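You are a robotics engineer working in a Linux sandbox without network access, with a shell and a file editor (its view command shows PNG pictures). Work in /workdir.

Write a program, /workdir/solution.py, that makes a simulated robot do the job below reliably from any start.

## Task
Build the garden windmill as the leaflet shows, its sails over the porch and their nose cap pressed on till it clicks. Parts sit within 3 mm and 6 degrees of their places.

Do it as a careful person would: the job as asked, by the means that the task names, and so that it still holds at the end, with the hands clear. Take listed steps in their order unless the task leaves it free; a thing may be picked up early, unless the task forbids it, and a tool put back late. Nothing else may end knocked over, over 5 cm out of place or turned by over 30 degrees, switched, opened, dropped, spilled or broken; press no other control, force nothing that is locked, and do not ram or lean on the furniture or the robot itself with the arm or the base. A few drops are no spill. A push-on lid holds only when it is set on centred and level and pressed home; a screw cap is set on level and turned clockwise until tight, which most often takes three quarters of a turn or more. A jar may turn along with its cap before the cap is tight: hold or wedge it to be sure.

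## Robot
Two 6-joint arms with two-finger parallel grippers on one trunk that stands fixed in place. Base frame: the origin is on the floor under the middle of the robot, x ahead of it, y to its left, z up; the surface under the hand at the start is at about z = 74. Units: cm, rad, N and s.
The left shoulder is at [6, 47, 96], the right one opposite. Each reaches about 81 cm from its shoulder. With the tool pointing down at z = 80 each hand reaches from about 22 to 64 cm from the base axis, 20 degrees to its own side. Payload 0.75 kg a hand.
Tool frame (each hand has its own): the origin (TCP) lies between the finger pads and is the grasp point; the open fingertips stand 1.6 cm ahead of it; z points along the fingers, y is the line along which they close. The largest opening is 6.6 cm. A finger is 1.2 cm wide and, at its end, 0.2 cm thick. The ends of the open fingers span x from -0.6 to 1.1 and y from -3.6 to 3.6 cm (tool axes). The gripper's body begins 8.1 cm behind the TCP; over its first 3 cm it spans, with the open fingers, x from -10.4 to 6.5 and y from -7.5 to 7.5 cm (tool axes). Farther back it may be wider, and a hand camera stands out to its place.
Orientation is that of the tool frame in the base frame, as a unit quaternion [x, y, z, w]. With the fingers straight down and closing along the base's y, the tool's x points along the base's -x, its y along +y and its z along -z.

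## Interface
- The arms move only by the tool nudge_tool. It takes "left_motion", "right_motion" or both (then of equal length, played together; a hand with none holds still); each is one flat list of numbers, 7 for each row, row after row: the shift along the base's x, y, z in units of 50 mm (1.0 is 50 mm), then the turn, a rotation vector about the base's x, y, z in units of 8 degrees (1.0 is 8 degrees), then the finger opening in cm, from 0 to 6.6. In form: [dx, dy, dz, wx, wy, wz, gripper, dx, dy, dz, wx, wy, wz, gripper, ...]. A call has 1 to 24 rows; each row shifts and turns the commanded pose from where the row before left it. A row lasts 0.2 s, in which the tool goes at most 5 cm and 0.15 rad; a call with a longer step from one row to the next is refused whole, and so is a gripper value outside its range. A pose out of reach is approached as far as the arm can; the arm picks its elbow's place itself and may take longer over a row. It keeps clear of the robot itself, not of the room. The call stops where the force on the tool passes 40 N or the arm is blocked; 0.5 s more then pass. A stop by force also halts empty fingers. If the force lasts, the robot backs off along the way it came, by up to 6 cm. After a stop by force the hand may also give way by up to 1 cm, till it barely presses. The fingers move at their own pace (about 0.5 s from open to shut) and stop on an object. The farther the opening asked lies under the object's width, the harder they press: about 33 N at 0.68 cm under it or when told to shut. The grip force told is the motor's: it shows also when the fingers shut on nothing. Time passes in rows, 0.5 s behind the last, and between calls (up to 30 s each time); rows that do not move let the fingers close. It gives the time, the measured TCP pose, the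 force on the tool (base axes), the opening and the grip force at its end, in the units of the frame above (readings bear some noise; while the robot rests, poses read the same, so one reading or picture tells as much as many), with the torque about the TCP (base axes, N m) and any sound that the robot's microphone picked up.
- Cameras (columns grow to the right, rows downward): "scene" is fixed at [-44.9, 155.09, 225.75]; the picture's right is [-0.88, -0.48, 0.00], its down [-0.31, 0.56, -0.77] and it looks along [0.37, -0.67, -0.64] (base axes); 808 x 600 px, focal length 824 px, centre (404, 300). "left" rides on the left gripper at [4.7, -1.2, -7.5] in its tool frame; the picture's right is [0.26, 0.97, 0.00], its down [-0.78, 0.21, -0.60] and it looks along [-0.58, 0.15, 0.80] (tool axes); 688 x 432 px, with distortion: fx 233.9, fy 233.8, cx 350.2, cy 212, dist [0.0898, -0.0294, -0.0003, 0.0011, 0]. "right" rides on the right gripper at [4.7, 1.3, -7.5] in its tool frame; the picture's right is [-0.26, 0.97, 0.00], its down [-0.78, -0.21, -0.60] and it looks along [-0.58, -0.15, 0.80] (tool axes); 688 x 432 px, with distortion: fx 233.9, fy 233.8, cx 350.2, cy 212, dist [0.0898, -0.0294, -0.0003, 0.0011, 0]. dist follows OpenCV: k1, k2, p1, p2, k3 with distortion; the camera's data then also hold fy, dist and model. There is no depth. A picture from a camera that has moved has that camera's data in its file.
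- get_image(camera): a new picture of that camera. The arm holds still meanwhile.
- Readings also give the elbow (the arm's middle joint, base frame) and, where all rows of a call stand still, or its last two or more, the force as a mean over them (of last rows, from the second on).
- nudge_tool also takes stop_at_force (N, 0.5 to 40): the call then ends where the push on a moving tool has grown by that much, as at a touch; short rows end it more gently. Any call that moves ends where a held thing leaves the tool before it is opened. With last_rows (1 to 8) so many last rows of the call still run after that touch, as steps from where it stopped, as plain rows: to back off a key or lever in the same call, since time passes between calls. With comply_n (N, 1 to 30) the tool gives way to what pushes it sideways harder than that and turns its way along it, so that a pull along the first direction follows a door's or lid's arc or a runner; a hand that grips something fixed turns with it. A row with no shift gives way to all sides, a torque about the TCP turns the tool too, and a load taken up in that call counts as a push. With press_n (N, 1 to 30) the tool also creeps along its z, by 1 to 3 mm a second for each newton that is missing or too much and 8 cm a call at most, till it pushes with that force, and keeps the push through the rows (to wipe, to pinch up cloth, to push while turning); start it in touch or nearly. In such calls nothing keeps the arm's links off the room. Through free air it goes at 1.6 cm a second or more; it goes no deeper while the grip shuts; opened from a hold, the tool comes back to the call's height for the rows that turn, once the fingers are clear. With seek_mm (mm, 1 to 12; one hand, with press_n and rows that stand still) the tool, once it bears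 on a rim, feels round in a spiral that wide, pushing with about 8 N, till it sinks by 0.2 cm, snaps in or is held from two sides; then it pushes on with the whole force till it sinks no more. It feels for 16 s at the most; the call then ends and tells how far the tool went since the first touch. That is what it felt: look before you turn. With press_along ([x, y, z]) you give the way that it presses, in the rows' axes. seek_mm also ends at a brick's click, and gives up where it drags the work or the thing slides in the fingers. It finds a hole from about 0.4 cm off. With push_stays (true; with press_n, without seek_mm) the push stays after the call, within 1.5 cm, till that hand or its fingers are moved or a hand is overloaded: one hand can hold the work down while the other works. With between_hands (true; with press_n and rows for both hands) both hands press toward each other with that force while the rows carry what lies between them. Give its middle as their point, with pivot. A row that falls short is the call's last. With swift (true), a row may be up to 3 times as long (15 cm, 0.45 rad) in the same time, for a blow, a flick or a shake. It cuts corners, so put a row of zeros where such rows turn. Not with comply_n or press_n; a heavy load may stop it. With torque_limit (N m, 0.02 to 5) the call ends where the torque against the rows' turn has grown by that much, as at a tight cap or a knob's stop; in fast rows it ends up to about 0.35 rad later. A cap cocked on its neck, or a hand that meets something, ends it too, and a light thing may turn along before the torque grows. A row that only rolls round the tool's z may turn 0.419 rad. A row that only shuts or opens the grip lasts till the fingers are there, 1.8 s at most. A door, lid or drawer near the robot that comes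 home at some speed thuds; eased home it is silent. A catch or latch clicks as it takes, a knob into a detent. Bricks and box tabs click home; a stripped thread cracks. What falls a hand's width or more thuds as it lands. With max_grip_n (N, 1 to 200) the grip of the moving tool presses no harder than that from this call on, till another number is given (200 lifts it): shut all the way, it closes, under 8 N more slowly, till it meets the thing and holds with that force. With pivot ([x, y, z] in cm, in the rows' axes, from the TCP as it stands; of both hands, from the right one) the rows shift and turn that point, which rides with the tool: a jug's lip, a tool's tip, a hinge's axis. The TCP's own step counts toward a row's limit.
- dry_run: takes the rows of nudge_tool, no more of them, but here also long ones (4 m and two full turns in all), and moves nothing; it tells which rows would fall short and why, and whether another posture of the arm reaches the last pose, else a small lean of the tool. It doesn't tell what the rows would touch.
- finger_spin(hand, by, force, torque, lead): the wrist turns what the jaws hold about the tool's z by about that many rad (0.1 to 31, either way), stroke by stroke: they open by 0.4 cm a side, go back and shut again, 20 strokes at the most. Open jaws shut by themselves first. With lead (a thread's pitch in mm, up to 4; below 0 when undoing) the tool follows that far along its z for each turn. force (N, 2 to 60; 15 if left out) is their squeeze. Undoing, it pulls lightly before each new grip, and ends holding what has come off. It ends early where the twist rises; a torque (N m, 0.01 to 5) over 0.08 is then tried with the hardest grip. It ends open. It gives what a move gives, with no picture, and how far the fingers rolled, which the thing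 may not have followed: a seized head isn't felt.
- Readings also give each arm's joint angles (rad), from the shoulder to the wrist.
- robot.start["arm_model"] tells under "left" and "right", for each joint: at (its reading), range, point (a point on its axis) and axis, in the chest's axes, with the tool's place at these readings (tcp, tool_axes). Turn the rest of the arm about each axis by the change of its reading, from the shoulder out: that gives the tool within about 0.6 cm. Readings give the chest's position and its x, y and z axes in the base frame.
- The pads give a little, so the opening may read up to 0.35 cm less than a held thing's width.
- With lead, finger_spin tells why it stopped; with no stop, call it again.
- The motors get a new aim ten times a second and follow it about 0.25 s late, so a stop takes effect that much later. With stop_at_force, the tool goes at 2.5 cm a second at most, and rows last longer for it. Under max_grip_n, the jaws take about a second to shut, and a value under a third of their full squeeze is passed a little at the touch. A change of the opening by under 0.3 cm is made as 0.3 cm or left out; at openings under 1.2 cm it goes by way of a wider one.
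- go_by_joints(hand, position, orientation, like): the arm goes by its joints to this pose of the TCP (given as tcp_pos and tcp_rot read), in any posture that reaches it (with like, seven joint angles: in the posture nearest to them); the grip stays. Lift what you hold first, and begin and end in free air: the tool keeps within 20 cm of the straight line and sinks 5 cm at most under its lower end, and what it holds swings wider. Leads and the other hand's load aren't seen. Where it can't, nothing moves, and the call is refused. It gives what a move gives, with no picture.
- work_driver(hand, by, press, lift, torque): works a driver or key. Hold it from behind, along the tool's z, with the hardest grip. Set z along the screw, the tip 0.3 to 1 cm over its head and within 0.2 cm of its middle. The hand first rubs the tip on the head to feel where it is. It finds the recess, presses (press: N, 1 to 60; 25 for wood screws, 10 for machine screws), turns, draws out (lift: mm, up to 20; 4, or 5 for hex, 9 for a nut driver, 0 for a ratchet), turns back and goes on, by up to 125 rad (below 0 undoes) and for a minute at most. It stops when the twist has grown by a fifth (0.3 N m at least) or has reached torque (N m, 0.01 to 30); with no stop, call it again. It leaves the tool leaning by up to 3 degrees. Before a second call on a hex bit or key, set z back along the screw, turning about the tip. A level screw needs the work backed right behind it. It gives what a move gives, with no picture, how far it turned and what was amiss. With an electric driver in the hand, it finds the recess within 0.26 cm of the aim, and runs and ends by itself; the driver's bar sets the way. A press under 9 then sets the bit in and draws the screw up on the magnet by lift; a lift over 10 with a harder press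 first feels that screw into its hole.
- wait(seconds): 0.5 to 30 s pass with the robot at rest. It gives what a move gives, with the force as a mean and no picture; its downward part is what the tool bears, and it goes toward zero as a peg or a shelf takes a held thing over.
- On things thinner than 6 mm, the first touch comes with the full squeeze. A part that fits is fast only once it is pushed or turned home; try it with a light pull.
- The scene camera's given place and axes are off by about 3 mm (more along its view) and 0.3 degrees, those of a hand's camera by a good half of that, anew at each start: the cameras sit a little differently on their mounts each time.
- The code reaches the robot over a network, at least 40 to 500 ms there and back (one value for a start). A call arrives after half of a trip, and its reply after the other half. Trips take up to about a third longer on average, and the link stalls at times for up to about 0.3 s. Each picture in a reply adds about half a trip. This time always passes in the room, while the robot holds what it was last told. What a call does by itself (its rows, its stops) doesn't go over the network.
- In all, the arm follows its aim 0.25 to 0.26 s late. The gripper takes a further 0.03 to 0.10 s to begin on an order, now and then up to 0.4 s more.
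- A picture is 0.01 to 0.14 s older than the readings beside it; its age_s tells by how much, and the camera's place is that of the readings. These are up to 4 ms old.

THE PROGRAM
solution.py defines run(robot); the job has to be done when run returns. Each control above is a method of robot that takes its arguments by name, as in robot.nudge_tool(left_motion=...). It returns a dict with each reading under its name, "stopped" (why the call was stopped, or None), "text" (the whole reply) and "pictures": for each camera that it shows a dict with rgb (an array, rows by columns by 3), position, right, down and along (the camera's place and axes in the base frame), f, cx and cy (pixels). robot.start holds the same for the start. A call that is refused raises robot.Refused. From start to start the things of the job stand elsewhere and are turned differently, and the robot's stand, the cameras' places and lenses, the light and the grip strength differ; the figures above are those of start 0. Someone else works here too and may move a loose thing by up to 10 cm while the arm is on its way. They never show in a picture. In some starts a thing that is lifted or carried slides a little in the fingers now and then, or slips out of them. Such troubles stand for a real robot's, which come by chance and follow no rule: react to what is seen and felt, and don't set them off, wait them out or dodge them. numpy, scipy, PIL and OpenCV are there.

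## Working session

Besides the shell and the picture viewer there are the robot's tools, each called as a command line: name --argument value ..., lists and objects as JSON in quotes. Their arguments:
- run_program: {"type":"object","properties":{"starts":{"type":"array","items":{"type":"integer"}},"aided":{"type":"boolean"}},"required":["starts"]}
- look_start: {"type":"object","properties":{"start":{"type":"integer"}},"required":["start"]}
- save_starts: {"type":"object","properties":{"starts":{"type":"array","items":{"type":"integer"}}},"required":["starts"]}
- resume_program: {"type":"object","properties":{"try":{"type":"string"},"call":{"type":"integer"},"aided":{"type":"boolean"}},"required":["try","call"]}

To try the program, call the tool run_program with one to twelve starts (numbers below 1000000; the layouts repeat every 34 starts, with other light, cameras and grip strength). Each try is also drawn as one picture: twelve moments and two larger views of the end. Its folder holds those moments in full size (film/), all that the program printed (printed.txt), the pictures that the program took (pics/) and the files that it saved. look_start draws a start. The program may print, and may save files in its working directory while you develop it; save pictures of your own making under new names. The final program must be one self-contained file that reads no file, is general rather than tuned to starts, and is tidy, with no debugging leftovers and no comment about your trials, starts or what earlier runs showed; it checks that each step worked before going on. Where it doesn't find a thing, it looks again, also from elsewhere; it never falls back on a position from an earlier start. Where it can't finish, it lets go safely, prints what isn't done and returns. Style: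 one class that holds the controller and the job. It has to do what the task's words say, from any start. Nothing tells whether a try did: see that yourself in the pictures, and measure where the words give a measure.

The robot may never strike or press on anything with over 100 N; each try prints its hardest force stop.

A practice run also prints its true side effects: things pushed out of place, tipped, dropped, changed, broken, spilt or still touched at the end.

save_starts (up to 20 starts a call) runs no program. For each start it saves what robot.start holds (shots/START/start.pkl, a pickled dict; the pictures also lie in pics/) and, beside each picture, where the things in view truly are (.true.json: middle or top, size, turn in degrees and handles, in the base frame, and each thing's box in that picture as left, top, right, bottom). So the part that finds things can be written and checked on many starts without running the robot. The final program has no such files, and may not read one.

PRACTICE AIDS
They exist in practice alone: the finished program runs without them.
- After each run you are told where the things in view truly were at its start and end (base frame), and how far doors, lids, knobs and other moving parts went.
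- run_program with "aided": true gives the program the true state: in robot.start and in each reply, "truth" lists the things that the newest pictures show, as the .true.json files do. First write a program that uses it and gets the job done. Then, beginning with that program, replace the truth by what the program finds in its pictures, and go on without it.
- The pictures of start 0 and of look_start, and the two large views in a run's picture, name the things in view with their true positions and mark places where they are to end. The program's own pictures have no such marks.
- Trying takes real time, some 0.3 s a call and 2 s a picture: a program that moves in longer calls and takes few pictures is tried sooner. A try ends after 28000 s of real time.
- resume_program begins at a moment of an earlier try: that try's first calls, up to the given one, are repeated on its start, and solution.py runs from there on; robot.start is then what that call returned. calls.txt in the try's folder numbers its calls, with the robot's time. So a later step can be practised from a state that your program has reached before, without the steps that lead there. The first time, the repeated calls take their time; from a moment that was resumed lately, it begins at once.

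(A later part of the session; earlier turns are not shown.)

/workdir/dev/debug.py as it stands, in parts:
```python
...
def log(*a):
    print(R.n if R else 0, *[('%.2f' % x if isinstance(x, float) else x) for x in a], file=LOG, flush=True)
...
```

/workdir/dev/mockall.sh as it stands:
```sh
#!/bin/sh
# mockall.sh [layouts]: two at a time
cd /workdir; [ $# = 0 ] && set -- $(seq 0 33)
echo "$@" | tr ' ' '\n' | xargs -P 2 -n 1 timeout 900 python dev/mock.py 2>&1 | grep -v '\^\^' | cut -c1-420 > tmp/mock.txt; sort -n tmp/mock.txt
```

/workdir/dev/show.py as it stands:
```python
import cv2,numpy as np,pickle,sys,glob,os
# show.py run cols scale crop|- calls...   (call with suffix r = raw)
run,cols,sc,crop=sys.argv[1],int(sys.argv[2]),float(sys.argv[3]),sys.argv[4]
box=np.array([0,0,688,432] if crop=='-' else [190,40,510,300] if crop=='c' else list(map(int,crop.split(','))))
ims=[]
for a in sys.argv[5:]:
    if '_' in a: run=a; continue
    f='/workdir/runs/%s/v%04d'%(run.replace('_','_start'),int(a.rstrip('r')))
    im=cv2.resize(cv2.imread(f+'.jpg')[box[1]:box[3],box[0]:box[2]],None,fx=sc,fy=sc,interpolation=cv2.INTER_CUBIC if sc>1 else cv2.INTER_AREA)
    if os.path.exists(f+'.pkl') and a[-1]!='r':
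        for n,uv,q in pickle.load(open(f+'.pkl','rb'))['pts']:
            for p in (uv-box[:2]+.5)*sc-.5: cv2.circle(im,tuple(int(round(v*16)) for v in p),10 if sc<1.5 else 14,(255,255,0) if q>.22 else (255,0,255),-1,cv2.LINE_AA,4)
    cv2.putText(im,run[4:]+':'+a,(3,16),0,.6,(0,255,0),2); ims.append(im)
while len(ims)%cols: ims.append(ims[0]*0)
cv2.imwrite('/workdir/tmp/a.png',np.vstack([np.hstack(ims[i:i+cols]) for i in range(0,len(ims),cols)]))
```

run_program --starts '[36,37,38,39,40,41,42,43,44,45,46,47]'

```text
start 36: the program ran to its end; ended at 1475 s after 1045 calls; force stops 1, the hardest at 45 N; side effects: none; picture: runs/036_start36/film.png
truly, at the start (base frame, cm): windmill foot middle [53.0, 3.9, 77.6], turned -81.0 degrees; porch middle [40.9, -3.8, 75.9], turned 76.0 degrees; stage deck middle [51.9, 24.1, 75.6], turned -89.0 degrees; white railing middle [24.6, 16.9, 76.6], turned -66.0 degrees; white railing middle [27.4, 10.5, 76.6], turned -66.0 degrees; white railing middle [27.7, 18.3, 76.6], turned -66.0 degrees; white railing middle [30.5, 11.9, 76.6], turned -66.0 degrees; white railing middle [30.8, 19.7, 76.6], turned -66.0 degrees; white railing middle [33.6, 13.3, 76.6], turned -66.0 degrees; white railing middle [33.9, 21.0, 76.6], turned -66.0 degrees; white railing middle [36.7, 14.7, 76.6], turned -66.0 degrees; large thatched storey middle [55.6, 42.6, 76.9], turned 83.0 degrees; medium thatched storey middle [35.0, 46.6, 76.8], turned 22.0 degrees; small thatched storey middle [24.9, 40.5, 76.7], turned 53.0 degrees; green cap floor middle [33.1, -6.9, 75.3], turned -77.0 degrees; windshaft middle [48.6, -36.7, 80.0], turned -74.0 degrees
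truly, at the end (base frame, cm): windmill foot middle [35.7, -4.3, 77.6], turned 16.0 degrees; stage deck middle [35.7, -4.3, 81.4], turned -73.0 degrees; white railing middle [38.0, -11.7, 82.2], turned -163.0 degrees; white railing middle [43.0, -2.0, 82.2], turned 107.0 degrees; white railing middle [39.3, 2.5, 82.2], turned -28.0 degrees; white railing middle [33.4, 3.0, 82.2], turned -163.0 degrees; white railing middle [28.9, -0.7, 82.2], turned 62.0 degrees; white railing middle [28.4, -6.6, 82.2], turned -73.0 degrees; white railing middle [32.1, -11.2, 82.2], turned 152.0 degrees; large thatched storey middle [35.7, -4.3, 84.5], turned -73.0 degrees; medium thatched storey middle [35.8, -4.2, 88.8], turned -163.0 degrees; small thatched storey middle [35.8, -4.2, 92.9], turned 107.0 degrees; green cap floor middle [35.8, -4.1, 95.5], turned 16.0 degrees; windshaft middle [50.4, -44.1, 76.0], turned 107.0 degrees; cap roof middle [44.6, -28.8, 76.0], turned 104.0 degrees; cream sail pair middle [58.3, -35.8, 74.6], turned 100.0 degrees
Not done: shaft, roof, cream, red, nose, finial.

start 37: the program ran to its end; ended at 642 s after 358 calls; force stops 0; side effects: mill porch on the floor; picture: runs/036_start37/film.png
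truly, at the start (base frame, cm): windmill foot middle [55.2, -17.2, 77.6], turned 68.0 degrees; porch middle [41.5, -9.3, 75.9], turned -25.0 degrees; stage deck middle [64.4, 8.1, 75.6], turned -2.0 degrees; white railing middle [41.5, 7.7, 76.6], turned -97.0 degrees; white railing middle [40.6, 0.7, 76.6], turned -97.0 degrees; white railing middle [44.9, 7.3, 76.6], turned -97.0 degrees; white railing middle [44.0, 0.3, 76.6], turned -97.0 degrees; white railing middle [48.2, 6.8, 76.6], turned -97.0 degrees; white railing middle [47.4, -0.1, 76.6], turned -97.0 degrees; white railing middle [51.6, 6.4, 76.6], turned -97.0 degrees; white railing middle [50.7, -0.5, 76.6], turned -97.0 degrees; large thatched storey middle [72.3, 28.0, 76.9], turned -34.0 degrees; medium thatched storey middle [57.0, 29.5, 76.8], turned 125.0 degrees; small thatched storey middle [42.5, 25.1, 76.7], turned 41.0 degrees; green cap floor middle [34.3, -20.0, 75.3], turned -13.0 degrees; windshaft middle [33.2, -55.1, 80.0], turned -121.0 degrees
truly, at the end (base frame, cm): windmill foot middle [55.2, -17.2, 77.6], turned 68.0 degrees; porch middle [25.0, 8.0, 1.9], turned -3.0 degrees; stage deck middle [64.4, 8.1, 75.6], turned -2.0 degrees; white railing middle [41.5, 7.7, 76.6], turned -97.0 degrees; white railing middle [40.6, 0.7, 76.6], turned -97.0 degrees; white railing middle [47.4, -0.1, 76.6], turned -97.0 degrees; white railing middle [51.6, 6.4, 76.6], turned -97.0 degrees; white railing middle [50.7, -0.5, 76.6], turned -97.0 degrees; large thatched storey middle [72.3, 28.0, 76.9], turned -34.0 degrees; medium thatched storey middle [57.0, 29.5, 76.8], turned 125.0 degrees; small thatched storey middle [42.5, 25.1, 76.7], turned 41.0 degrees; green cap floor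 middle [34.3, -20.0, 75.3], turned -13.0 degrees; windshaft middle [33.2, -55.1, 80.0], turned -121.0 degrees; cap roof middle [32.2, -33.3, 76.0], turned -48.0 degrees; cream sail pair middle [44.7, -39.0, 74.6], turned -99.0 degrees; red sail pair middle [53.8, -42.6, 74.6], turned -104.0 degrees
Not done: porch, deck, railing 1, railing 2, railing 3, railing 4, railing 5, railing 6, railing 7, railing 8, large, medium, small, floor, shaft, roof, cream, red, nose, finial.

start 38: the program ran to its end; ended at 1303 s after 957 calls; force stops 0; side effects: none; picture: runs/036_start38/film.png
truly, at the start (base frame, cm): windmill foot middle [59.8, -7.4, 77.6], turned 88.0 degrees; porch middle [35.1, 0.2, 75.9], turned 92.0 degrees; stage deck middle [55.8, 14.4, 75.6], turned -103.0 degrees; white railing middle [31.5, 22.7, 76.6], turned -86.0 degrees; white railing middle [32.0, 15.7, 76.6], turned -86.0 degrees; white railing middle [34.9, 22.9, 76.6], turned -86.0 degrees; white railing middle [35.4, 15.9, 76.6], turned -86.0 degrees; white railing middle [38.3, 23.2, 76.6], turned -86.0 degrees; white railing middle [38.8, 16.2, 76.6], turned -86.0 degrees; white railing middle [41.7, 23.4, 76.6], turned -86.0 degrees; white railing middle [42.2, 16.4, 76.6], turned -86.0 degrees; large thatched storey middle [64.4, 32.1, 76.9], turned -13.0 degrees; medium thatched storey middle [44.4, 34.5, 76.8], turned -49.0 degrees; small thatched storey middle [35.6, 47.2, 76.7], turned -157.0 degrees; green cap floor middle [32.9, -18.5, 75.3], turned -101.0 degrees; windshaft middle [30.7, -41.4, 80.0], turned -106.0 degrees
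truly, at the end (base frame, cm): windmill foot middle [33.5, 2.7, 77.6], turned -1.0 degrees; stage deck middle [33.5, 2.7, 81.4], turned -89.0 degrees; white railing middle [28.1, -2.8, 82.2], turned 136.0 degrees; white railing middle [25.8, 2.6, 82.2], turned -89.0 degrees; white railing middle [28.1, 8.1, 82.2], turned -134.0 degrees; white railing middle [33.4, 10.5, 82.2], turned -179.0 degrees; white railing middle [38.9, 8.2, 82.2], turned -45.0 degrees; white railing middle [41.2, 2.9, 82.2], turned 91.0 degrees; white railing middle [39.1, -2.6, 82.2], turned 46.0 degrees; large thatched storey middle [33.6, 2.8, 84.5], turned 1.0 degrees; medium thatched storey middle [33.6, 2.8, 88.8], turned 1.0 degrees; small thatched storey middle [33.6, 2.8, 92.9], turned 1.0 degrees; green cap floor middle [33.7, 3.0, 95.5], turned 2.0 degrees; cap roof middle [33.7, 3.0, 98.0], turned 2.0 degrees; cream sail pair middle [33.9, -2.3, 96.8], turned -175.0 degrees; red sail pair middle [33.9, -3.5, 96.8], turned -98.0 degrees
The windmill is built and its nose cap has clicked.

start 39: the program ran to its end; ended at 1079 s after 779 calls; force stops 0; side effects: none; picture: runs/036_start39/film.png
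truly, at the start (base frame, cm): windmill foot middle [53.1, 3.6, 77.6], turned -103.0 degrees; porch middle [33.9, 33.1, 75.9], turned -146.0 degrees; stage deck middle [52.4, 28.1, 75.6], turned 16.0 degrees; white railing middle [30.3, 24.8, 76.6], turned -86.0 degrees; white railing middle [30.9, 17.8, 76.6], turned -86.0 degrees; white railing middle [33.7, 25.0, 76.6], turned -86.0 degrees; white railing middle [34.3, 18.0, 76.6], turned -86.0 degrees; white railing middle [37.1, 25.3, 76.6], turned -86.0 degrees; white railing middle [37.7, 18.3, 76.6], turned -86.0 degrees; white railing middle [40.5, 25.5, 76.6], turned -86.0 degrees; white railing middle [41.0, 18.6, 76.6], turned -86.0 degrees; large thatched storey middle [42.2, 45.1, 76.9], turned 3.0 degrees; medium thatched storey middle [26.2, 49.5, 76.8], turned -59.0 degrees; small thatched storey middle [23.7, 33.8, 76.7], turned -98.0 degrees; green cap floor middle [37.7, -2.7, 75.3], turned -171.0 degrees; windshaft middle [41.9, -42.1, 80.0], turned -102.0 degrees
truly, at the end (base frame, cm): windmill foot middle [33.5, 4.6, 77.6], turned -78.0 degrees; stage deck middle [33.6, 4.6, 81.4], turned 102.0 degrees; white railing middle [26.0, 3.1, 82.2], turned -77.0 degrees; white railing middle [29.4, -1.8, 82.2], turned 147.0 degrees; white railing middle [35.3, -2.9, 82.2], turned -168.0 degrees; white railing middle [40.0, 0.5, 82.2], turned 57.0 degrees; white railing middle [41.1, 6.3, 82.2], turned 102.0 degrees; white railing middle [37.8, 11.1, 82.2], turned -33.0 degrees; white railing middle [31.9, 12.1, 82.2], turned 12.0 degrees; white railing middle [27.1, 8.8, 82.2], turned -122.0 degrees; large thatched storey middle [33.5, 4.7, 84.5], turned -168.0 degrees; medium thatched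 storey middle [33.5, 4.7, 88.8], turned 102.0 degrees; small thatched storey middle [33.5, 4.7, 92.9], turned 102.0 degrees; green cap floor middle [33.5, 4.8, 95.5], turned -78.0 degrees; windshaft middle [31.0, 4.3, 96.8], turned -78.0 degrees; cap roof middle [33.6, 4.5, 99.2], turned 102.0 degrees
Not done: roof, cream, red, nose, finial.

start 40: the program ran to its end; ended at 649 s after 320 calls; force stops 0; side effects: mill porch on the floor; picture: runs/036_start40/film.png
truly, at the start (base frame, cm): windmill foot middle [56.7, -9.4, 77.6], turned -164.0 degrees; porch middle [45.4, 2.5, 75.9], turned -23.0 degrees; stage deck middle [63.2, 12.7, 75.6], turned -112.0 degrees; white railing middle [41.0, 18.7, 76.6], turned -109.0 degrees; white railing middle [38.7, 12.1, 76.6], turned -109.0 degrees; white railing middle [44.2, 17.6, 76.6], turned -109.0 degrees; white railing middle [42.0, 11.0, 76.6], turned -109.0 degrees; white railing middle [47.4, 16.5, 76.6], turned -109.0 degrees; white railing middle [45.2, 9.9, 76.6], turned -109.0 degrees; white railing middle [50.7, 15.4, 76.6], turned -109.0 degrees; white railing middle [48.4, 8.8, 76.6], turned -109.0 degrees; large thatched storey middle [71.8, 28.8, 76.9], turned -2.0 degrees; medium thatched storey middle [60.1, 32.5, 76.8], turned -176.0 degrees; small thatched storey middle [47.3, 31.8, 76.7], turned 95.0 degrees; green cap floor middle [34.0, -20.1, 75.3], turned -67.0 degrees; windshaft middle [31.2, -43.7, 80.0], turned -95.0 degrees
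truly, at the end (base frame, cm): windmill foot middle [56.7, -9.4, 77.6], turned -164.0 degrees; porch middle [-21.3, 116.4, 0.9], turned -80.0 degrees; stage deck middle [63.2, 12.7, 75.6], turned -112.0 degrees; white railing middle [41.0, 18.7, 76.6], turned -109.0 degrees; white railing middle [38.7, 12.1, 76.6], turned -109.0 degrees; white railing middle [44.2, 17.6, 76.6], turned -109.0 degrees; white railing middle [42.0, 11.0, 76.6], turned -109.0 degrees; white railing middle [47.4, 16.5, 76.6], turned -109.0 degrees; white railing middle [45.2, 9.9, 76.6], turned -109.0 degrees; white railing middle [50.7, 15.4, 76.6], turned -109.0 degrees; white railing middle [48.4, 8.8, 76.6], turned -109.0 degrees; large thatched storey middle [71.8, 28.8, 76.9], turned -2.0 degrees; medium thatched storey middle [60.1, 32.5, 76.8], turned -176.0 degrees; small thatched storey middle [47.3, 31.8, 76.7], turned 95.0 degrees; green cap floor middle [34.0, -20.1, 75.3], turned -67.0 degrees; windshaft middle [31.2, -43.7, 80.0], turned -95.0 degrees
Not done: porch, deck, railing 1, railing 2, railing 3, railing 4, railing 5, railing 6, railing 7, railing 8, large, medium, small, floor, shaft, roof, cream, red, nose, finial.

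start 41: the program ran to its end; ended at 952 s after 678 calls; force stops 0; side effects: none; picture: runs/036_start41/film.png
truly, at the start (base frame, cm): windmill foot middle [48.5, 3.7, 77.6], turned -75.0 degrees; porch middle [24.2, 0.1, 75.9], turned 155.0 degrees; stage deck middle [46.7, 28.3, 75.6], turned -4.0 degrees; white railing middle [23.5, 31.2, 76.6], turned -96.0 degrees; white railing middle [22.8, 24.2, 76.6], turned -96.0 degrees; white railing middle [26.9, 30.8, 76.6], turned -96.0 degrees; white railing middle [26.2, 23.8, 76.6], turned -96.0 degrees; white railing middle [30.3, 30.4, 76.6], turned -96.0 degrees; white railing middle [29.5, 23.4, 76.6], turned -96.0 degrees; white railing middle [33.7, 30.0, 76.6], turned -96.0 degrees; white railing middle [32.9, 23.1, 76.6], turned -96.0 degrees; large thatched storey middle [58.3, 53.3, 76.9], turned -148.0 degrees; medium thatched storey middle [41.4, 44.1, 76.8], turned -83.0 degrees; small thatched storey middle [29.7, 48.0, 76.7], turned 121.0 degrees; green cap floor middle [33.7, -6.3, 75.3], turned -136.0 degrees; windshaft middle [34.1, -40.0, 80.0], turned -113.0 degrees
truly, at the end (base frame, cm): windmill foot middle [40.6, 11.0, 77.6], turned -38.0 degrees; stage deck middle [40.6, 11.0, 81.4], turned 51.0 degrees; white railing middle [33.0, 10.1, 82.2], turned -84.0 degrees; white railing middle [23.1, 24.2, 76.6], turned -97.0 degrees; white railing middle [39.8, 18.6, 82.2], turned 6.0 degrees; white railing middle [45.4, 17.0, 82.2], turned 141.0 degrees; white railing middle [48.3, 11.8, 82.2], turned 96.0 degrees; white railing middle [46.6, 6.2, 82.2], turned 51.0 degrees; white railing middle [35.8, 5.0, 82.2], turned 141.0 degrees; large thatched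 storey middle [58.3, 53.3, 76.9], turned -148.0 degrees; medium thatched storey middle [41.4, 44.1, 76.8], turned -83.0 degrees; small thatched storey middle [29.7, 48.0, 76.7], turned 121.0 degrees; green cap floor middle [33.7, -6.3, 75.3], turned -136.0 degrees; windshaft middle [34.1, -40.0, 80.0], turned -113.0 degrees; cap roof middle [28.9, -21.7, 76.0], turned -164.0 degrees; cream sail pair middle [45.1, -33.4, 74.6], turned -76.0 degrees
Not done: railing 7, large, medium, small, floor, shaft, roof, cream, red, nose, finial.

start 42: the program ran to its end; ended at 2266 s after 1808 calls; force stops 2, the hardest at 48 N; side effects: none; picture: runs/036_start42/film.png
truly, at the start (base frame, cm): windmill foot middle [57.2, 3.2, 77.6], turned -19.0 degrees; porch middle [42.4, 11.9, 75.9], turned -48.0 degrees; stage deck middle [55.2, 25.7, 75.6], turned -92.0 degrees; white railing middle [33.2, 27.2, 76.6], turned -90.0 degrees; white railing middle [33.3, 20.2, 76.6], turned -90.0 degrees; white railing middle [36.6, 27.3, 76.6], turned -90.0 degrees; white railing middle [36.7, 20.3, 76.6], turned -90.0 degrees; white railing middle [40.0, 27.3, 76.6], turned -90.0 degrees; white railing middle [40.1, 20.3, 76.6], turned -90.0 degrees; white railing middle [43.4, 27.3, 76.6], turned -90.0 degrees; white railing middle [43.5, 20.3, 76.6], turned -90.0 degrees; large thatched storey middle [59.7, 41.5, 76.9], turned 89.0 degrees; medium thatched storey middle [72.0, 31.0, 76.8], turned -66.0 degrees; small thatched storey middle [43.5, 43.8, 76.7], turned -119.0 degrees; green cap floor middle [38.3, -6.6, 75.3], turned 89.0 degrees; windshaft middle [39.0, -40.2, 80.0], turned -116.0 degrees
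truly, at the end (base frame, cm): windmill foot middle [47.4, 5.0, 77.6], turned -3.0 degrees; stage deck middle [47.5, 5.0, 81.4], turned 177.0 degrees; white railing middle [47.0, -2.7, 82.2], turned 177.0 degrees; white railing middle [52.6, -0.7, 82.2], turned 42.0 degrees; white railing middle [55.1, 4.6, 82.2], turned -93.0 degrees; white railing middle [53.1, 10.2, 82.2], turned 132.0 degrees; white railing middle [47.9, 12.6, 82.2], turned 177.0 degrees; white railing middle [42.3, 10.7, 82.2], turned 42.0 degrees; white railing middle [39.8, 5.3, 82.2], turned 87.0 degrees; white railing middle [41.7, -0.1, 82.2], turned 132.0 degrees; large thatched storey middle [47.5, 5.0, 84.5], turned 177.0 degrees; medium thatched storey middle [47.5, 5.0, 88.8], turned -93.0 degrees; small thatched storey middle [47.5, 5.1, 92.9], turned -3.0 degrees; green cap floor middle [47.5, 5.2, 95.5], turned -3.0 degrees; cap roof middle [47.5, 5.2, 98.0], turned -3.0 degrees; cream sail pair middle [47.3, -0.1, 96.8], turned 174.0 degrees
Not done: finial.

start 43: the program ran to its end; ended at 1862 s after 1195 calls; force stops 0; side effects: none; picture: runs/036_start43/film.png
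truly, at the start (base frame, cm): windmill foot middle [42.4, 3.2, 77.6], turned -158.0 degrees; porch middle [36.1, -28.7, 75.9], turned -169.0 degrees; stage deck middle [45.5, 23.1, 75.6], turned -76.0 degrees; white railing middle [23.4, 21.3, 76.6], turned -83.0 degrees; white railing middle [24.2, 14.3, 76.6], turned -83.0 degrees; white railing middle [26.8, 21.7, 76.6], turned -83.0 degrees; white railing middle [27.6, 14.7, 76.6], turned -83.0 degrees; white railing middle [30.2, 22.1, 76.6], turned -83.0 degrees; white railing middle [31.0, 15.1, 76.6], turned -83.0 degrees; white railing middle [33.5, 22.5, 76.6], turned -83.0 degrees; white railing middle [34.3, 15.5, 76.6], turned -83.0 degrees; large thatched storey middle [28.3, 50.9, 76.9], turned -70.0 degrees; medium thatched storey middle [45.1, 44.8, 76.8], turned -112.0 degrees; small thatched storey middle [29.2, 34.7, 76.7], turned 59.0 degrees; green cap floor middle [65.6, -22.1, 75.3], turned -137.0 degrees; windshaft middle [41.0, -37.1, 80.0], turned -89.0 degrees
truly, at the end (base frame, cm): windmill foot middle [32.5, -3.1, 77.6], turned -51.0 degrees; stage deck middle [32.5, -3.1, 81.4], turned 39.0 degrees; white railing middle [24.8, -2.3, 82.2], turned 84.0 degrees; white railing middle [27.7, 2.9, 82.2], turned 39.0 degrees; white railing middle [33.3, 4.6, 82.2], turned 174.0 degrees; white railing middle [38.5, 1.7, 82.2], turned -52.0 degrees; white railing middle [40.1, -3.9, 82.2], turned 84.0 degrees; white railing middle [37.3, -9.1, 82.2], turned 39.0 degrees; white railing middle [31.7, -10.7, 82.2], turned -6.0 degrees; white railing middle [26.5, -7.9, 82.2], turned -51.0 degrees; large thatched storey middle [32.5, -3.1, 84.5], turned 129.0 degrees; medium thatched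 storey middle [32.5, -3.1, 88.8], turned -51.0 degrees; small thatched storey middle [32.5, -3.0, 92.9], turned 128.0 degrees; green cap floor middle [32.5, -2.9, 95.5], turned -52.0 degrees; cap roof middle [32.5, -2.9, 98.0], turned -51.0 degrees; cream sail pair middle [28.3, -6.2, 96.8], turned -51.0 degrees
The windmill is built and its nose cap has clicked.

start 44: the program ran to its end; ended at 1488 s after 995 calls; force stops 0; side effects: none; picture: runs/036_start44/film.png
truly, at the start (base frame, cm): windmill foot middle [43.0, -12.4, 77.6], turned -101.0 degrees; porch middle [25.8, -15.0, 75.9], turned 57.0 degrees; stage deck middle [56.2, 8.1, 75.6], turned 139.0 degrees; white railing middle [27.8, 13.7, 76.6], turned -101.0 degrees; white railing middle [26.4, 6.8, 76.6], turned -101.0 degrees; white railing middle [31.1, 13.0, 76.6], turned -101.0 degrees; white railing middle [29.8, 6.2, 76.6], turned -101.0 degrees; white railing middle [34.5, 12.4, 76.6], turned -101.0 degrees; white railing middle [33.1, 5.5, 76.6], turned -101.0 degrees; white railing middle [37.8, 11.7, 76.6], turned -101.0 degrees; white railing middle [36.4, 4.8, 76.6], turned -101.0 degrees; large thatched storey middle [67.9, 31.4, 76.9], turned 116.0 degrees; medium thatched storey middle [50.9, 34.6, 76.8], turned -161.0 degrees; small thatched storey middle [33.1, 23.0, 76.7], turned -90.0 degrees; green cap floor middle [28.6, -5.8, 75.3], turned 170.0 degrees; windshaft middle [23.8, -54.1, 80.0], turned -117.0 degrees
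truly, at the end (base frame, cm): windmill foot middle [29.9, -10.1, 77.6], turned 39.0 degrees; stage deck middle [29.9, -10.0, 81.4], turned 129.0 degrees; white railing middle [23.9, -14.9, 82.2], turned 129.0 degrees; white railing middle [22.2, -9.3, 82.2], turned 85.0 degrees; white railing middle [25.0, -4.1, 82.2], turned -140.0 degrees; white railing middle [30.6, -2.3, 82.2], turned 174.0 degrees; white railing middle [35.8, -5.1, 82.2], turned -50.0 degrees; white railing middle [37.5, -10.8, 82.2], turned -96.0 degrees; white railing middle [34.7, -16.0, 82.2], turned 39.0 degrees; large thatched storey middle [29.9, -10.0, 84.5], turned 39.0 degrees; medium thatched storey middle [29.9, -9.9, 88.8], turned -140.0 degrees; small thatched storey middle [29.9, -9.9, 92.9], turned 131.0 degrees; green cap floor middle [29.8, -9.8, 95.5], turned 42.0 degrees; cap roof middle [29.9, -9.8, 98.0], turned 42.0 degrees; cream sail pair middle [33.4, -13.7, 96.8], turned 41.0 degrees; red sail pair middle [34.2, -14.6, 96.8], turned -24.0 degrees
The windmill is built and its nose cap has clicked.

start 45: the program ran to its end; ended at 1232 s after 909 calls; force stops 0; side effects: none; picture: runs/036_start45/film.png
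truly, at the start (base frame, cm): windmill foot middle [50.7, -17.3, 77.6], turned -102.0 degrees; porch middle [29.5, -16.1, 75.9], turned 151.0 degrees; stage deck middle [64.1, 12.4, 75.6], turned -97.0 degrees; white railing middle [34.1, 10.1, 76.6], turned -105.0 degrees; white railing middle [32.3, 3.3, 76.6], turned -105.0 degrees; white railing middle [37.3, 9.2, 76.6], turned -105.0 degrees; white railing middle [35.5, 2.4, 76.6], turned -105.0 degrees; white railing middle [40.6, 8.3, 76.6], turned -105.0 degrees; white railing middle [38.8, 1.6, 76.6], turned -105.0 degrees; white railing middle [43.9, 7.5, 76.6], turned -105.0 degrees; white railing middle [42.1, 0.7, 76.6], turned -105.0 degrees; large thatched storey middle [63.8, 33.6, 76.9], turned 125.0 degrees; medium thatched storey middle [49.9, 19.6, 76.8], turned -105.0 degrees; small thatched storey middle [46.8, 32.0, 76.7], turned -165.0 degrees; green cap floor middle [28.9, -39.2, 75.3], turned -101.0 degrees; windshaft middle [30.6, -53.5, 80.0], turned -77.0 degrees
truly, at the end (base frame, cm): windmill foot middle [36.4, -13.4, 77.6], turned -4.0 degrees; stage deck middle [36.4, -13.4, 81.4], turned 177.0 degrees; white railing middle [36.0, -21.1, 82.2], turned 177.0 degrees; white railing middle [41.6, -19.1, 82.2], turned -138.0 degrees; white railing middle [44.1, -13.7, 82.2], turned -92.0 degrees; white railing middle [42.1, -8.2, 82.2], turned -48.0 degrees; white railing middle [36.7, -5.7, 82.2], turned -2.0 degrees; white railing middle [31.2, -7.8, 82.2], turned -138.0 degrees; white railing middle [28.7, -13.0, 82.2], turned -93.0 degrees; white railing middle [30.7, -18.6, 82.2], turned 133.0 degrees; large thatched storey middle [36.4, -13.4, 84.5], turned 87.0 degrees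; medium thatched storey middle [36.4, -13.3, 88.8], turned -92.0 degrees; small thatched storey middle [36.5, -13.3, 92.9], turned 178.0 degrees; green cap floor middle [36.5, -13.2, 95.5], turned -2.0 degrees; cap roof middle [36.4, -13.1, 98.0], turned -2.0 degrees; cream sail pair middle [36.3, -18.4, 96.8], turned 179.0 degrees
The windmill is built and its nose cap has clicked.

start 46: the program ran to its end; ended at 1739 s after 1553 calls; force stops 0; side effects: none; picture: runs/036_start46/film.png
truly, at the start (base frame, cm): windmill foot middle [56.5, -0.1, 77.6], turned 109.0 degrees; porch middle [45.6, -4.5, 75.9], turned 62.0 degrees; stage deck middle [48.3, 23.7, 75.6], turned -71.0 degrees; white railing middle [24.6, 22.4, 76.6], turned -81.0 degrees; white railing middle [25.7, 15.5, 76.6], turned -81.0 degrees; white railing middle [28.0, 22.9, 76.6], turned -81.0 degrees; white railing middle [29.0, 16.0, 76.6], turned -81.0 degrees; white railing middle [31.3, 23.4, 76.6], turned -81.0 degrees; white railing middle [32.4, 16.5, 76.6], turned -81.0 degrees; white railing middle [34.7, 24.0, 76.6], turned -81.0 degrees; white railing middle [35.8, 17.0, 76.6], turned -81.0 degrees; large thatched storey middle [57.9, 45.8, 76.9], turned 68.0 degrees; medium thatched storey middle [32.4, 37.8, 76.8], turned 46.0 degrees; small thatched storey middle [28.8, 1.5, 76.7], turned -12.0 degrees; green cap floor middle [38.2, -14.3, 75.3], turned 157.0 degrees; windshaft middle [42.7, -36.0, 80.0], turned -79.0 degrees
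truly, at the end (base frame, cm): windmill foot middle [33.1, 2.9, 77.6], turned -2.0 degrees; porch middle [32.9, -2.9, 77.3], turned -2.0 degrees; stage deck middle [33.1, 3.0, 81.4], turned -2.0 degrees; white railing middle [27.5, -2.2, 82.2], turned -47.0 degrees; white railing middle [25.4, 3.3, 82.2], turned -92.0 degrees; white railing middle [27.9, 8.6, 82.2], turned -137.0 degrees; white railing middle [33.4, 10.6, 82.2], turned -2.0 degrees; white railing middle [38.8, 8.2, 82.2], turned -48.0 degrees; white railing middle [40.8, 2.7, 82.2], turned 88.0 degrees; white railing middle [38.4, -2.7, 82.2], turned -138.0 degrees; white railing middle [32.8, -4.7, 82.2], turned 178.0 degrees; large thatched storey middle [33.2, 3.0, 84.5], turned -2.0 degrees; medium thatched storey middle [33.1, 3.0, 88.8], turned -92.0 degrees; small thatched storey middle [33.1, 3.0, 92.9], turned 89.0 degrees; green cap floor middle [33.1, 3.1, 95.5], turned -1.0 degrees; cap roof middle [33.2, 3.1, 98.0], turned -1.0 degrees
The windmill is built and its nose cap has clicked.

start 47: the program ran to its end; ended at 1056 s after 748 calls; force stops 0; side effects: none; picture: runs/036_start47/film.png
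truly, at the start (base frame, cm): windmill foot middle [50.5, -4.9, 77.6], turned 153.0 degrees; porch middle [29.6, -26.4, 75.9], turned 71.0 degrees; stage deck middle [55.1, 16.8, 75.6], turned -1.0 degrees; white railing middle [29.8, 21.7, 76.6], turned -74.0 degrees; white railing middle [31.8, 15.0, 76.6], turned -74.0 degrees; white railing middle [33.1, 22.6, 76.6], turned -74.0 degrees; white railing middle [35.1, 15.9, 76.6], turned -74.0 degrees; white railing middle [36.4, 23.6, 76.6], turned -74.0 degrees; white railing middle [38.3, 16.9, 76.6], turned -74.0 degrees; white railing middle [39.6, 24.5, 76.6], turned -74.0 degrees; white railing middle [41.6, 17.8, 76.6], turned -74.0 degrees; large thatched storey middle [72.5, 36.3, 76.9], turned -167.0 degrees; medium thatched storey middle [56.6, 36.0, 76.8], turned -86.0 degrees; small thatched storey middle [38.6, 40.1, 76.7], turned 67.0 degrees; green cap floor middle [32.9, -8.6, 75.3], turned -166.0 degrees; windshaft middle [29.4, -39.3, 80.0], turned -97.0 degrees
truly, at the end (base frame, cm): windmill foot middle [34.8, 2.2, 77.6], turned 17.0 degrees; stage deck middle [34.8, 2.3, 81.4], turned 16.0 degrees; white railing middle [31.1, -4.5, 82.2], turned 151.0 degrees; white railing middle [27.5, 0.0, 82.2], turned -74.0 degrees; white railing middle [28.1, 5.9, 82.2], turned 61.0 degrees; white railing middle [32.7, 9.6, 82.2], turned -164.0 degrees; white railing middle [38.5, 8.9, 82.2], turned -29.0 degrees; white railing middle [42.2, 4.5, 82.2], turned -74.0 degrees; white railing middle [41.6, -1.4, 82.2], turned 61.0 degrees; white railing middle [37.0, -5.1, 82.2], turned 16.0 degrees; large thatched storey middle [34.8, 2.3, 84.5], turned -164.0 degrees; medium thatched storey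 middle [34.8, 2.2, 88.8], turned -164.0 degrees; small thatched storey middle [34.8, 2.2, 92.9], turned 106.0 degrees; green cap floor middle [34.8, 2.3, 95.5], turned 16.0 degrees; windshaft middle [29.4, -39.3, 80.0], turned -97.0 degrees; cap roof middle [34.6, -53.0, 76.0], turned -70.0 degrees
Not done: shaft, roof, cream, red, nose, finial.
```

```bash
cd /workdir
cat > dev/tr.sh <<'E'
#!/bin/sh
# tr.sh RUN [starts]: troubles
r=$1; shift; for d in /workdir/runs/${r}_start${1:-*}; do echo "## ${d##*_start}"; grep -E "TROUBLE|FAIL|Error" $d/log.txt | sed -E "s/TROUBLE Trouble with the //; s/\['.*'([a-z_<>]+)', '([a-z_]+)', '([a-z_]+)'\]/\1>\2>\3/" | awk '{k=$0; sub(/^[0-9]+ /,"",k); if(k==p){printf " %s",$1}else{printf "%s%s",(NR>1?"\n":""),substr($0,1,170)}; p=k} END{if(NR)print ""}'; done
E
chmod +x dev/tr.sh; dev/tr.sh 036
```

```text
## 36
51 foot: the floor is not where it was. carry>take>reach_for
63 foot: row 1 steps farther than a row can; nothing moved. f>call>_answer
64 foot: the move was cut short (out of reach). follow>drive>drive
661 shaft: the shaft is not where it was. carry>take>reach_for 668 675
872 shaft: the shaft does not go in. carry>deliver>insert
945 shaft: the move was cut short (stopped (right hand): the force on the tool passed its limit at 45 N (the readings are from after the stop); the commanded pose is now 
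970 shaft: the shaft is not where it was. carry>take>reach_for
1006 shaft: the shaft is nowhere to be seen. [] 1043
## 37
102 foot: the porch does not sit right. carry>deliver>confirm
138 foot: the porch is nowhere to be seen. [] 175 212 248 285 321 356
## 38
838 red: the red does not sit right. carry>deliver>confirm
## 39
104 foot: the move was cut short (stopped in row 14 (left hand): the held thing left the tool; the commanded pose is now the measured one). follow>drive>drive
746 roof: the roof has left the hand. insert>hover>check_load
766 roof: the roof is not where it was. carry>take>reach_for
777 roof: no hand can take the roof to its place. ['advance'] 777 777 777 777 777
## 40
63 foot: the porch does not sit right. carry>deliver>confirm
99 foot: the porch is nowhere to be seen. [] 138 174 210 246 282 318
## 41
283 porch: the porch does not go in. carry>deliver>insert
504 railing 8: the move was cut short (out of reach). follow>drive>drive
602 railing 7: the move was cut short (out of reach). follow>drive>drive 612 622 632 642 653 663 674
## 42
82 foot: the move was cut short (stopped in row 11 (left hand): the held thing left the tool; the commanded pose is now the measured one). follow>drive>drive 105
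401 porch: the porch does not go in. carry>deliver>insert
446 porch: the move was cut short (stopped (right hand): the force on the tool passed its limit at 47 N (the readings are from after the stop); the commanded pose is now 
702 porch: the porch does not go in. carry>deliver>insert
748 porch: the move was cut short (stopped (right hand): the force on the tool passed its limit at 48 N (the readings are from after the stop); the commanded pose is now 
801 deck: the jaws missed the deck. carry>take>shut
1287 medium: the move was cut short (stopped in row 8 (left hand): the held thing left the tool; the commanded pose is now the measured one). follow>drive>drive 1311
1649 red: the red is not where it was. carry>take>reach_for
1806 finial: no hand can take the finial to its place. ['advance'] 1806 1806 1806 1806 1806 1806 1806
## 43
135 foot: the move was cut short (stopped in row 10 (right hand): the held thing left the tool; the commanded pose is now the measured one). follow>drive>drive
221 porch: the porch does not sit right. carry>deliver>confirm
367 railing 3: the railing 3 does not sit right. carry>deliver>confirm 427
902 shaft: the shaft is not where it was. carry>take>reach_for
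## 44
## 45
## 46
402 porch: the porch does not go in. carry>deliver>insert
589 porch: the foot is not where it was. deliver>insert>watch
764 railing 2: the railing 2 does not sit right. carry>deliver>confirm
1121 shaft: the shaft is not where it was. carry>take>reach_for 1128 1134 1142 1148 1159 1165
1287 cream: the finial does not sit right. carry>deliver>confirm
## 47
234 deck: the foot is not where it was. carry>deliver>watch
522 railing 5: the railing 5 does not sit right. carry>deliver>confirm
651 floor: the move was cut short (stopped in row 5 (right hand): the held thing left the tool; the commanded pose is now the measured one). follow>drive>drive
701 shaft: the shaft is not where it was. carry>take>reach_for 710 716 722 728 734 740 747
```

```bash
cd /workdir; cat > dev/at.sh <<'E'
#!/bin/sh
# at.sh RUN_START from to [grep -v pattern]
awk -v a=$2 -v b=$3 '$1+0>=a && $1+0<=b' /workdir/runs/$(echo $1 | sed 's/_/_start/')/log.txt | grep -Ev "${4:-^\$}" | sed -E 's/  +/ /g; s/\[ /[/g; s/ \]/]/g' | cut -c1-${W:-150}
E
chmod +x dev/at.sh; dev/at.sh 036_47 699 716; dev/at.sh 036_46 1119 1122; dev/at.sh 036_36 659 662; python dev/show.py 036_47 3 0.95 - 701 710 036_46 1121 036_36 661 036_43 902 036_36 51
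```

```text
701 look right cre:72 red:33 roo:37 fin:46 blo:25 sha:3
701 TROUBLE Trouble with the shaft: the shaft is not where it was. ['advance', '<genexpr>', 'carry', 'take', 'reach_for']
703 upset block 0.30 [-0.37 -0.04 0.05 -0. 0. 0.01] 46.31 26.99
703 look right roo:51 fin:47 cre:39 blo:59 sha:22
706 look right roo:69 red:42 cre:71 fin:46 blo:55 sha:30
708 look right red:23 cre:57 roo:55 fin:34 blo:64 sha:37
708 review shaft 1
708 ===== shaft cpu 93
708 plan shaft to floor skew 0.00 right 0.15 0.80 0.64
710 look right cre:70 red:31 roo:35 fin:49 blo:26 sha:23
710 TROUBLE Trouble with the shaft: the shaft is not where it was. ['advance', '<genexpr>', 'carry', 'take', 'reach_for']
712 look right red:45 roo:41 cre:60 fin:50 blo:41 sha:36
714 look right cre:66 roo:66 red:30 fin:46 blo:62 sha:25
714 review shaft 2
714 ===== shaft cpu 94
714 plan shaft to floor skew 0.00 right 0.33 0.80 0.50
716 look right red:51 cre:73 roo:52 fin:49 blo:20 sha:20
716 TROUBLE Trouble with the shaft: the shaft is not where it was. ['advance', '<genexpr>', 'carry', 'take', 'reach_for']
1121 look right cre:61 roo:47 red:46 fin:47 blo:31 sha:19
1121 TROUBLE Trouble with the shaft: the shaft is not where it was. ['advance', '<genexpr>', 'carry', 'take', 'reach_for']
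661 look right cre:71 red:53 roo:64 nos:57 fin:44 blo:29 sha:18
661 TROUBLE Trouble with the shaft: the shaft is not where it was. ['advance', '<genexpr>', 'carry', 'take', 'reach_for']
```

View /workdir/tmp/a.png

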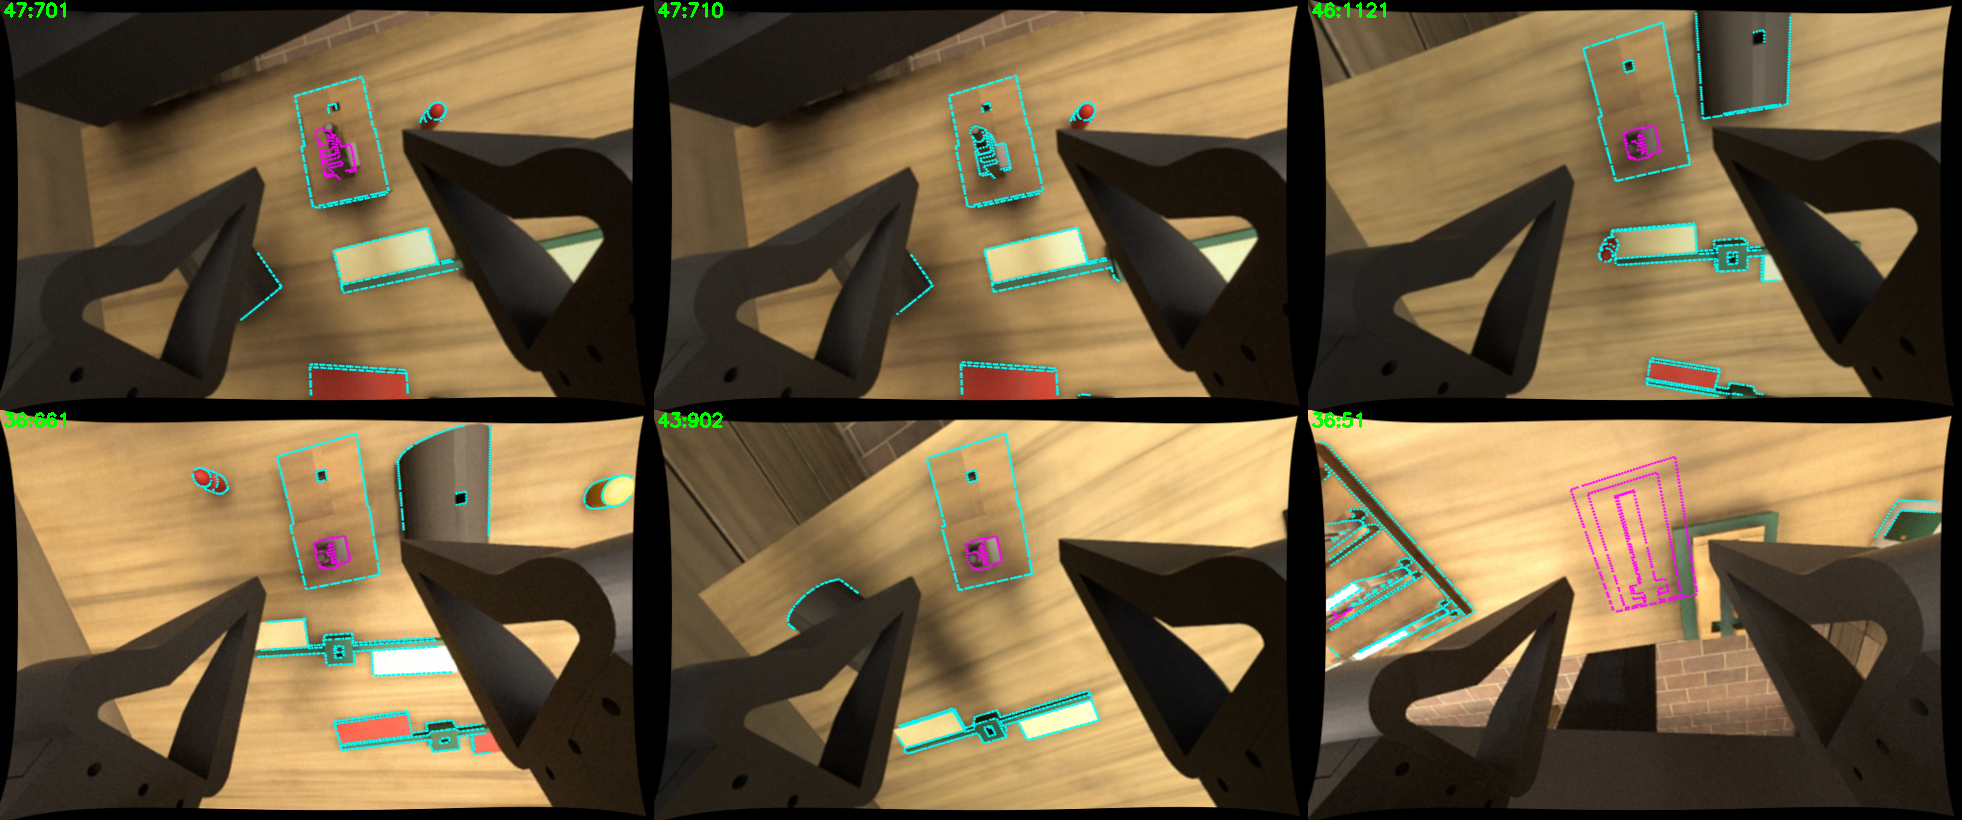

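```bash
cd /workdir; for s in 36 38 39 42 43 44 45 46; do grep -E "plan shaft|left shaft" runs/036_start$s/log.txt | tail -2 | tr '\n' ' ' | sed -E 's/  +/ /g'; echo; done; dev/at.sh 036_36 680 712; python dev/show.py 036_36 4 1.5 c $(ls runs/036_start36/ | grep jpg | sed 's/[^0-9]//g' | awk '$1>680 && $1<730' | head -8)
```

```text
680 plan shaft to floor skew 0.00 right 1.02 0.80 -0.34 966 plan shaft to floor skew 0.00 right 0.48 0.80 0.94 
595 plan shaft to floor skew 0.00 right 0.18 0.80 0.64 630 left shaft True [ 0.02 0. 0.04 0. -0. 0. ] 
607 plan shaft to floor skew 0.00 right 0.27 0.80 0.50 638 left shaft True [-0.01 0. 0.01 -0. -0. 0. ] 
1459 plan shaft to floor skew 0.00 right 0.21 0.80 0.50 1522 left shaft True [ 0.05 0.07 0.01 0. -0.01 0. ] 
907 plan shaft to floor skew 0.00 right 0.73 0.80 0.50 931 left shaft True [-0.01 0.02 -0.01 -0.01 0. -0. ] 
641 plan shaft to floor skew 0.00 right 0.12 0.80 0.64 671 left shaft True [ 0.04 0.02 0.02 -0. -0. -0.01] 
572 plan shaft to floor skew 0.00 right 0.11 0.80 0.64 598 left shaft True [ 0.02 -0.02 0.03 -0.01 -0. -0. ] 
1169 plan shaft to floor skew 0.00 right 1.36 0.80 -0.17 1197 left shaft True [-0.03 0.02 0.03 -0. 0.01 0. ] 
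680 look right roo:55 cre:77 fin:65 blo:65 sha:40
680 review shaft 2
680 ===== shaft cpu 113
680 plan shaft to floor skew 0.00 right 1.02 0.80 -0.34
682 look right cre:68 roo:55 red:38 blo:70 sha:41
685 look right cre:57 blo:73 sha:39 roo:56 red:31
685 at grip [-0.03 -0.04 -0.02 0. -0. -0.]
688 look right cre:68 blo:64 roo:61 sha:11
688 held 0.53 [0.05 -0. 0.03 0. 0. 0.]
691 look right flo:37 rac:28 foo:45 dec:26 rai8:60 sha:19
695 look right flo:43 rac:26 foo:43 rai8:52 dec:24 sha:21
695 hover [0. 0. 1.05] [-0.07 0.09 1.18 0. -0.01 0.] [0.04 -0.06 -0.09]
698 look right flo:41 rac:21 foo:43 rai8:48 dec:23 sha:19
698 hover [0. 0. 1.05] [0.03 -0.04 1.02 0. -0.01 -0.] [0.03 -0.03 -0.09]
699 lower [0.05 -0.03 0.92 0. -0. 0.] [0. 0. 0.]
700 lower [0.12 -0.04 0.71 0.01 -0. 0.] [0. 0. 0.]
701 lower [0.06 -0.03 0.56 0.01 -0. -0.] [0. 0. 0.]
702 lower [0.04 -0.04 0.47 0.01 -0. -0.] [0. 0. 0.]
703 lower [0.07 -0.04 0.42 0.01 -0.01 0.] [0. 0. 0.]
708 look right flo:52 foo:41 rai8:54 dec:27 sha:14
708 hover [0. 0. 0.82] [-0.13 -0.12 0.46 -0.01 -0.01 -0.03] [0.02 0. 0.02]
711 look right flo:42 rac:19 foo:43 rai8:34 dec:28 sha:16
711 hover [0. 0. 0.82] [0.04 -0.02 0.65 -0. -0. 0.] [0.01 0.02 0.09]
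```

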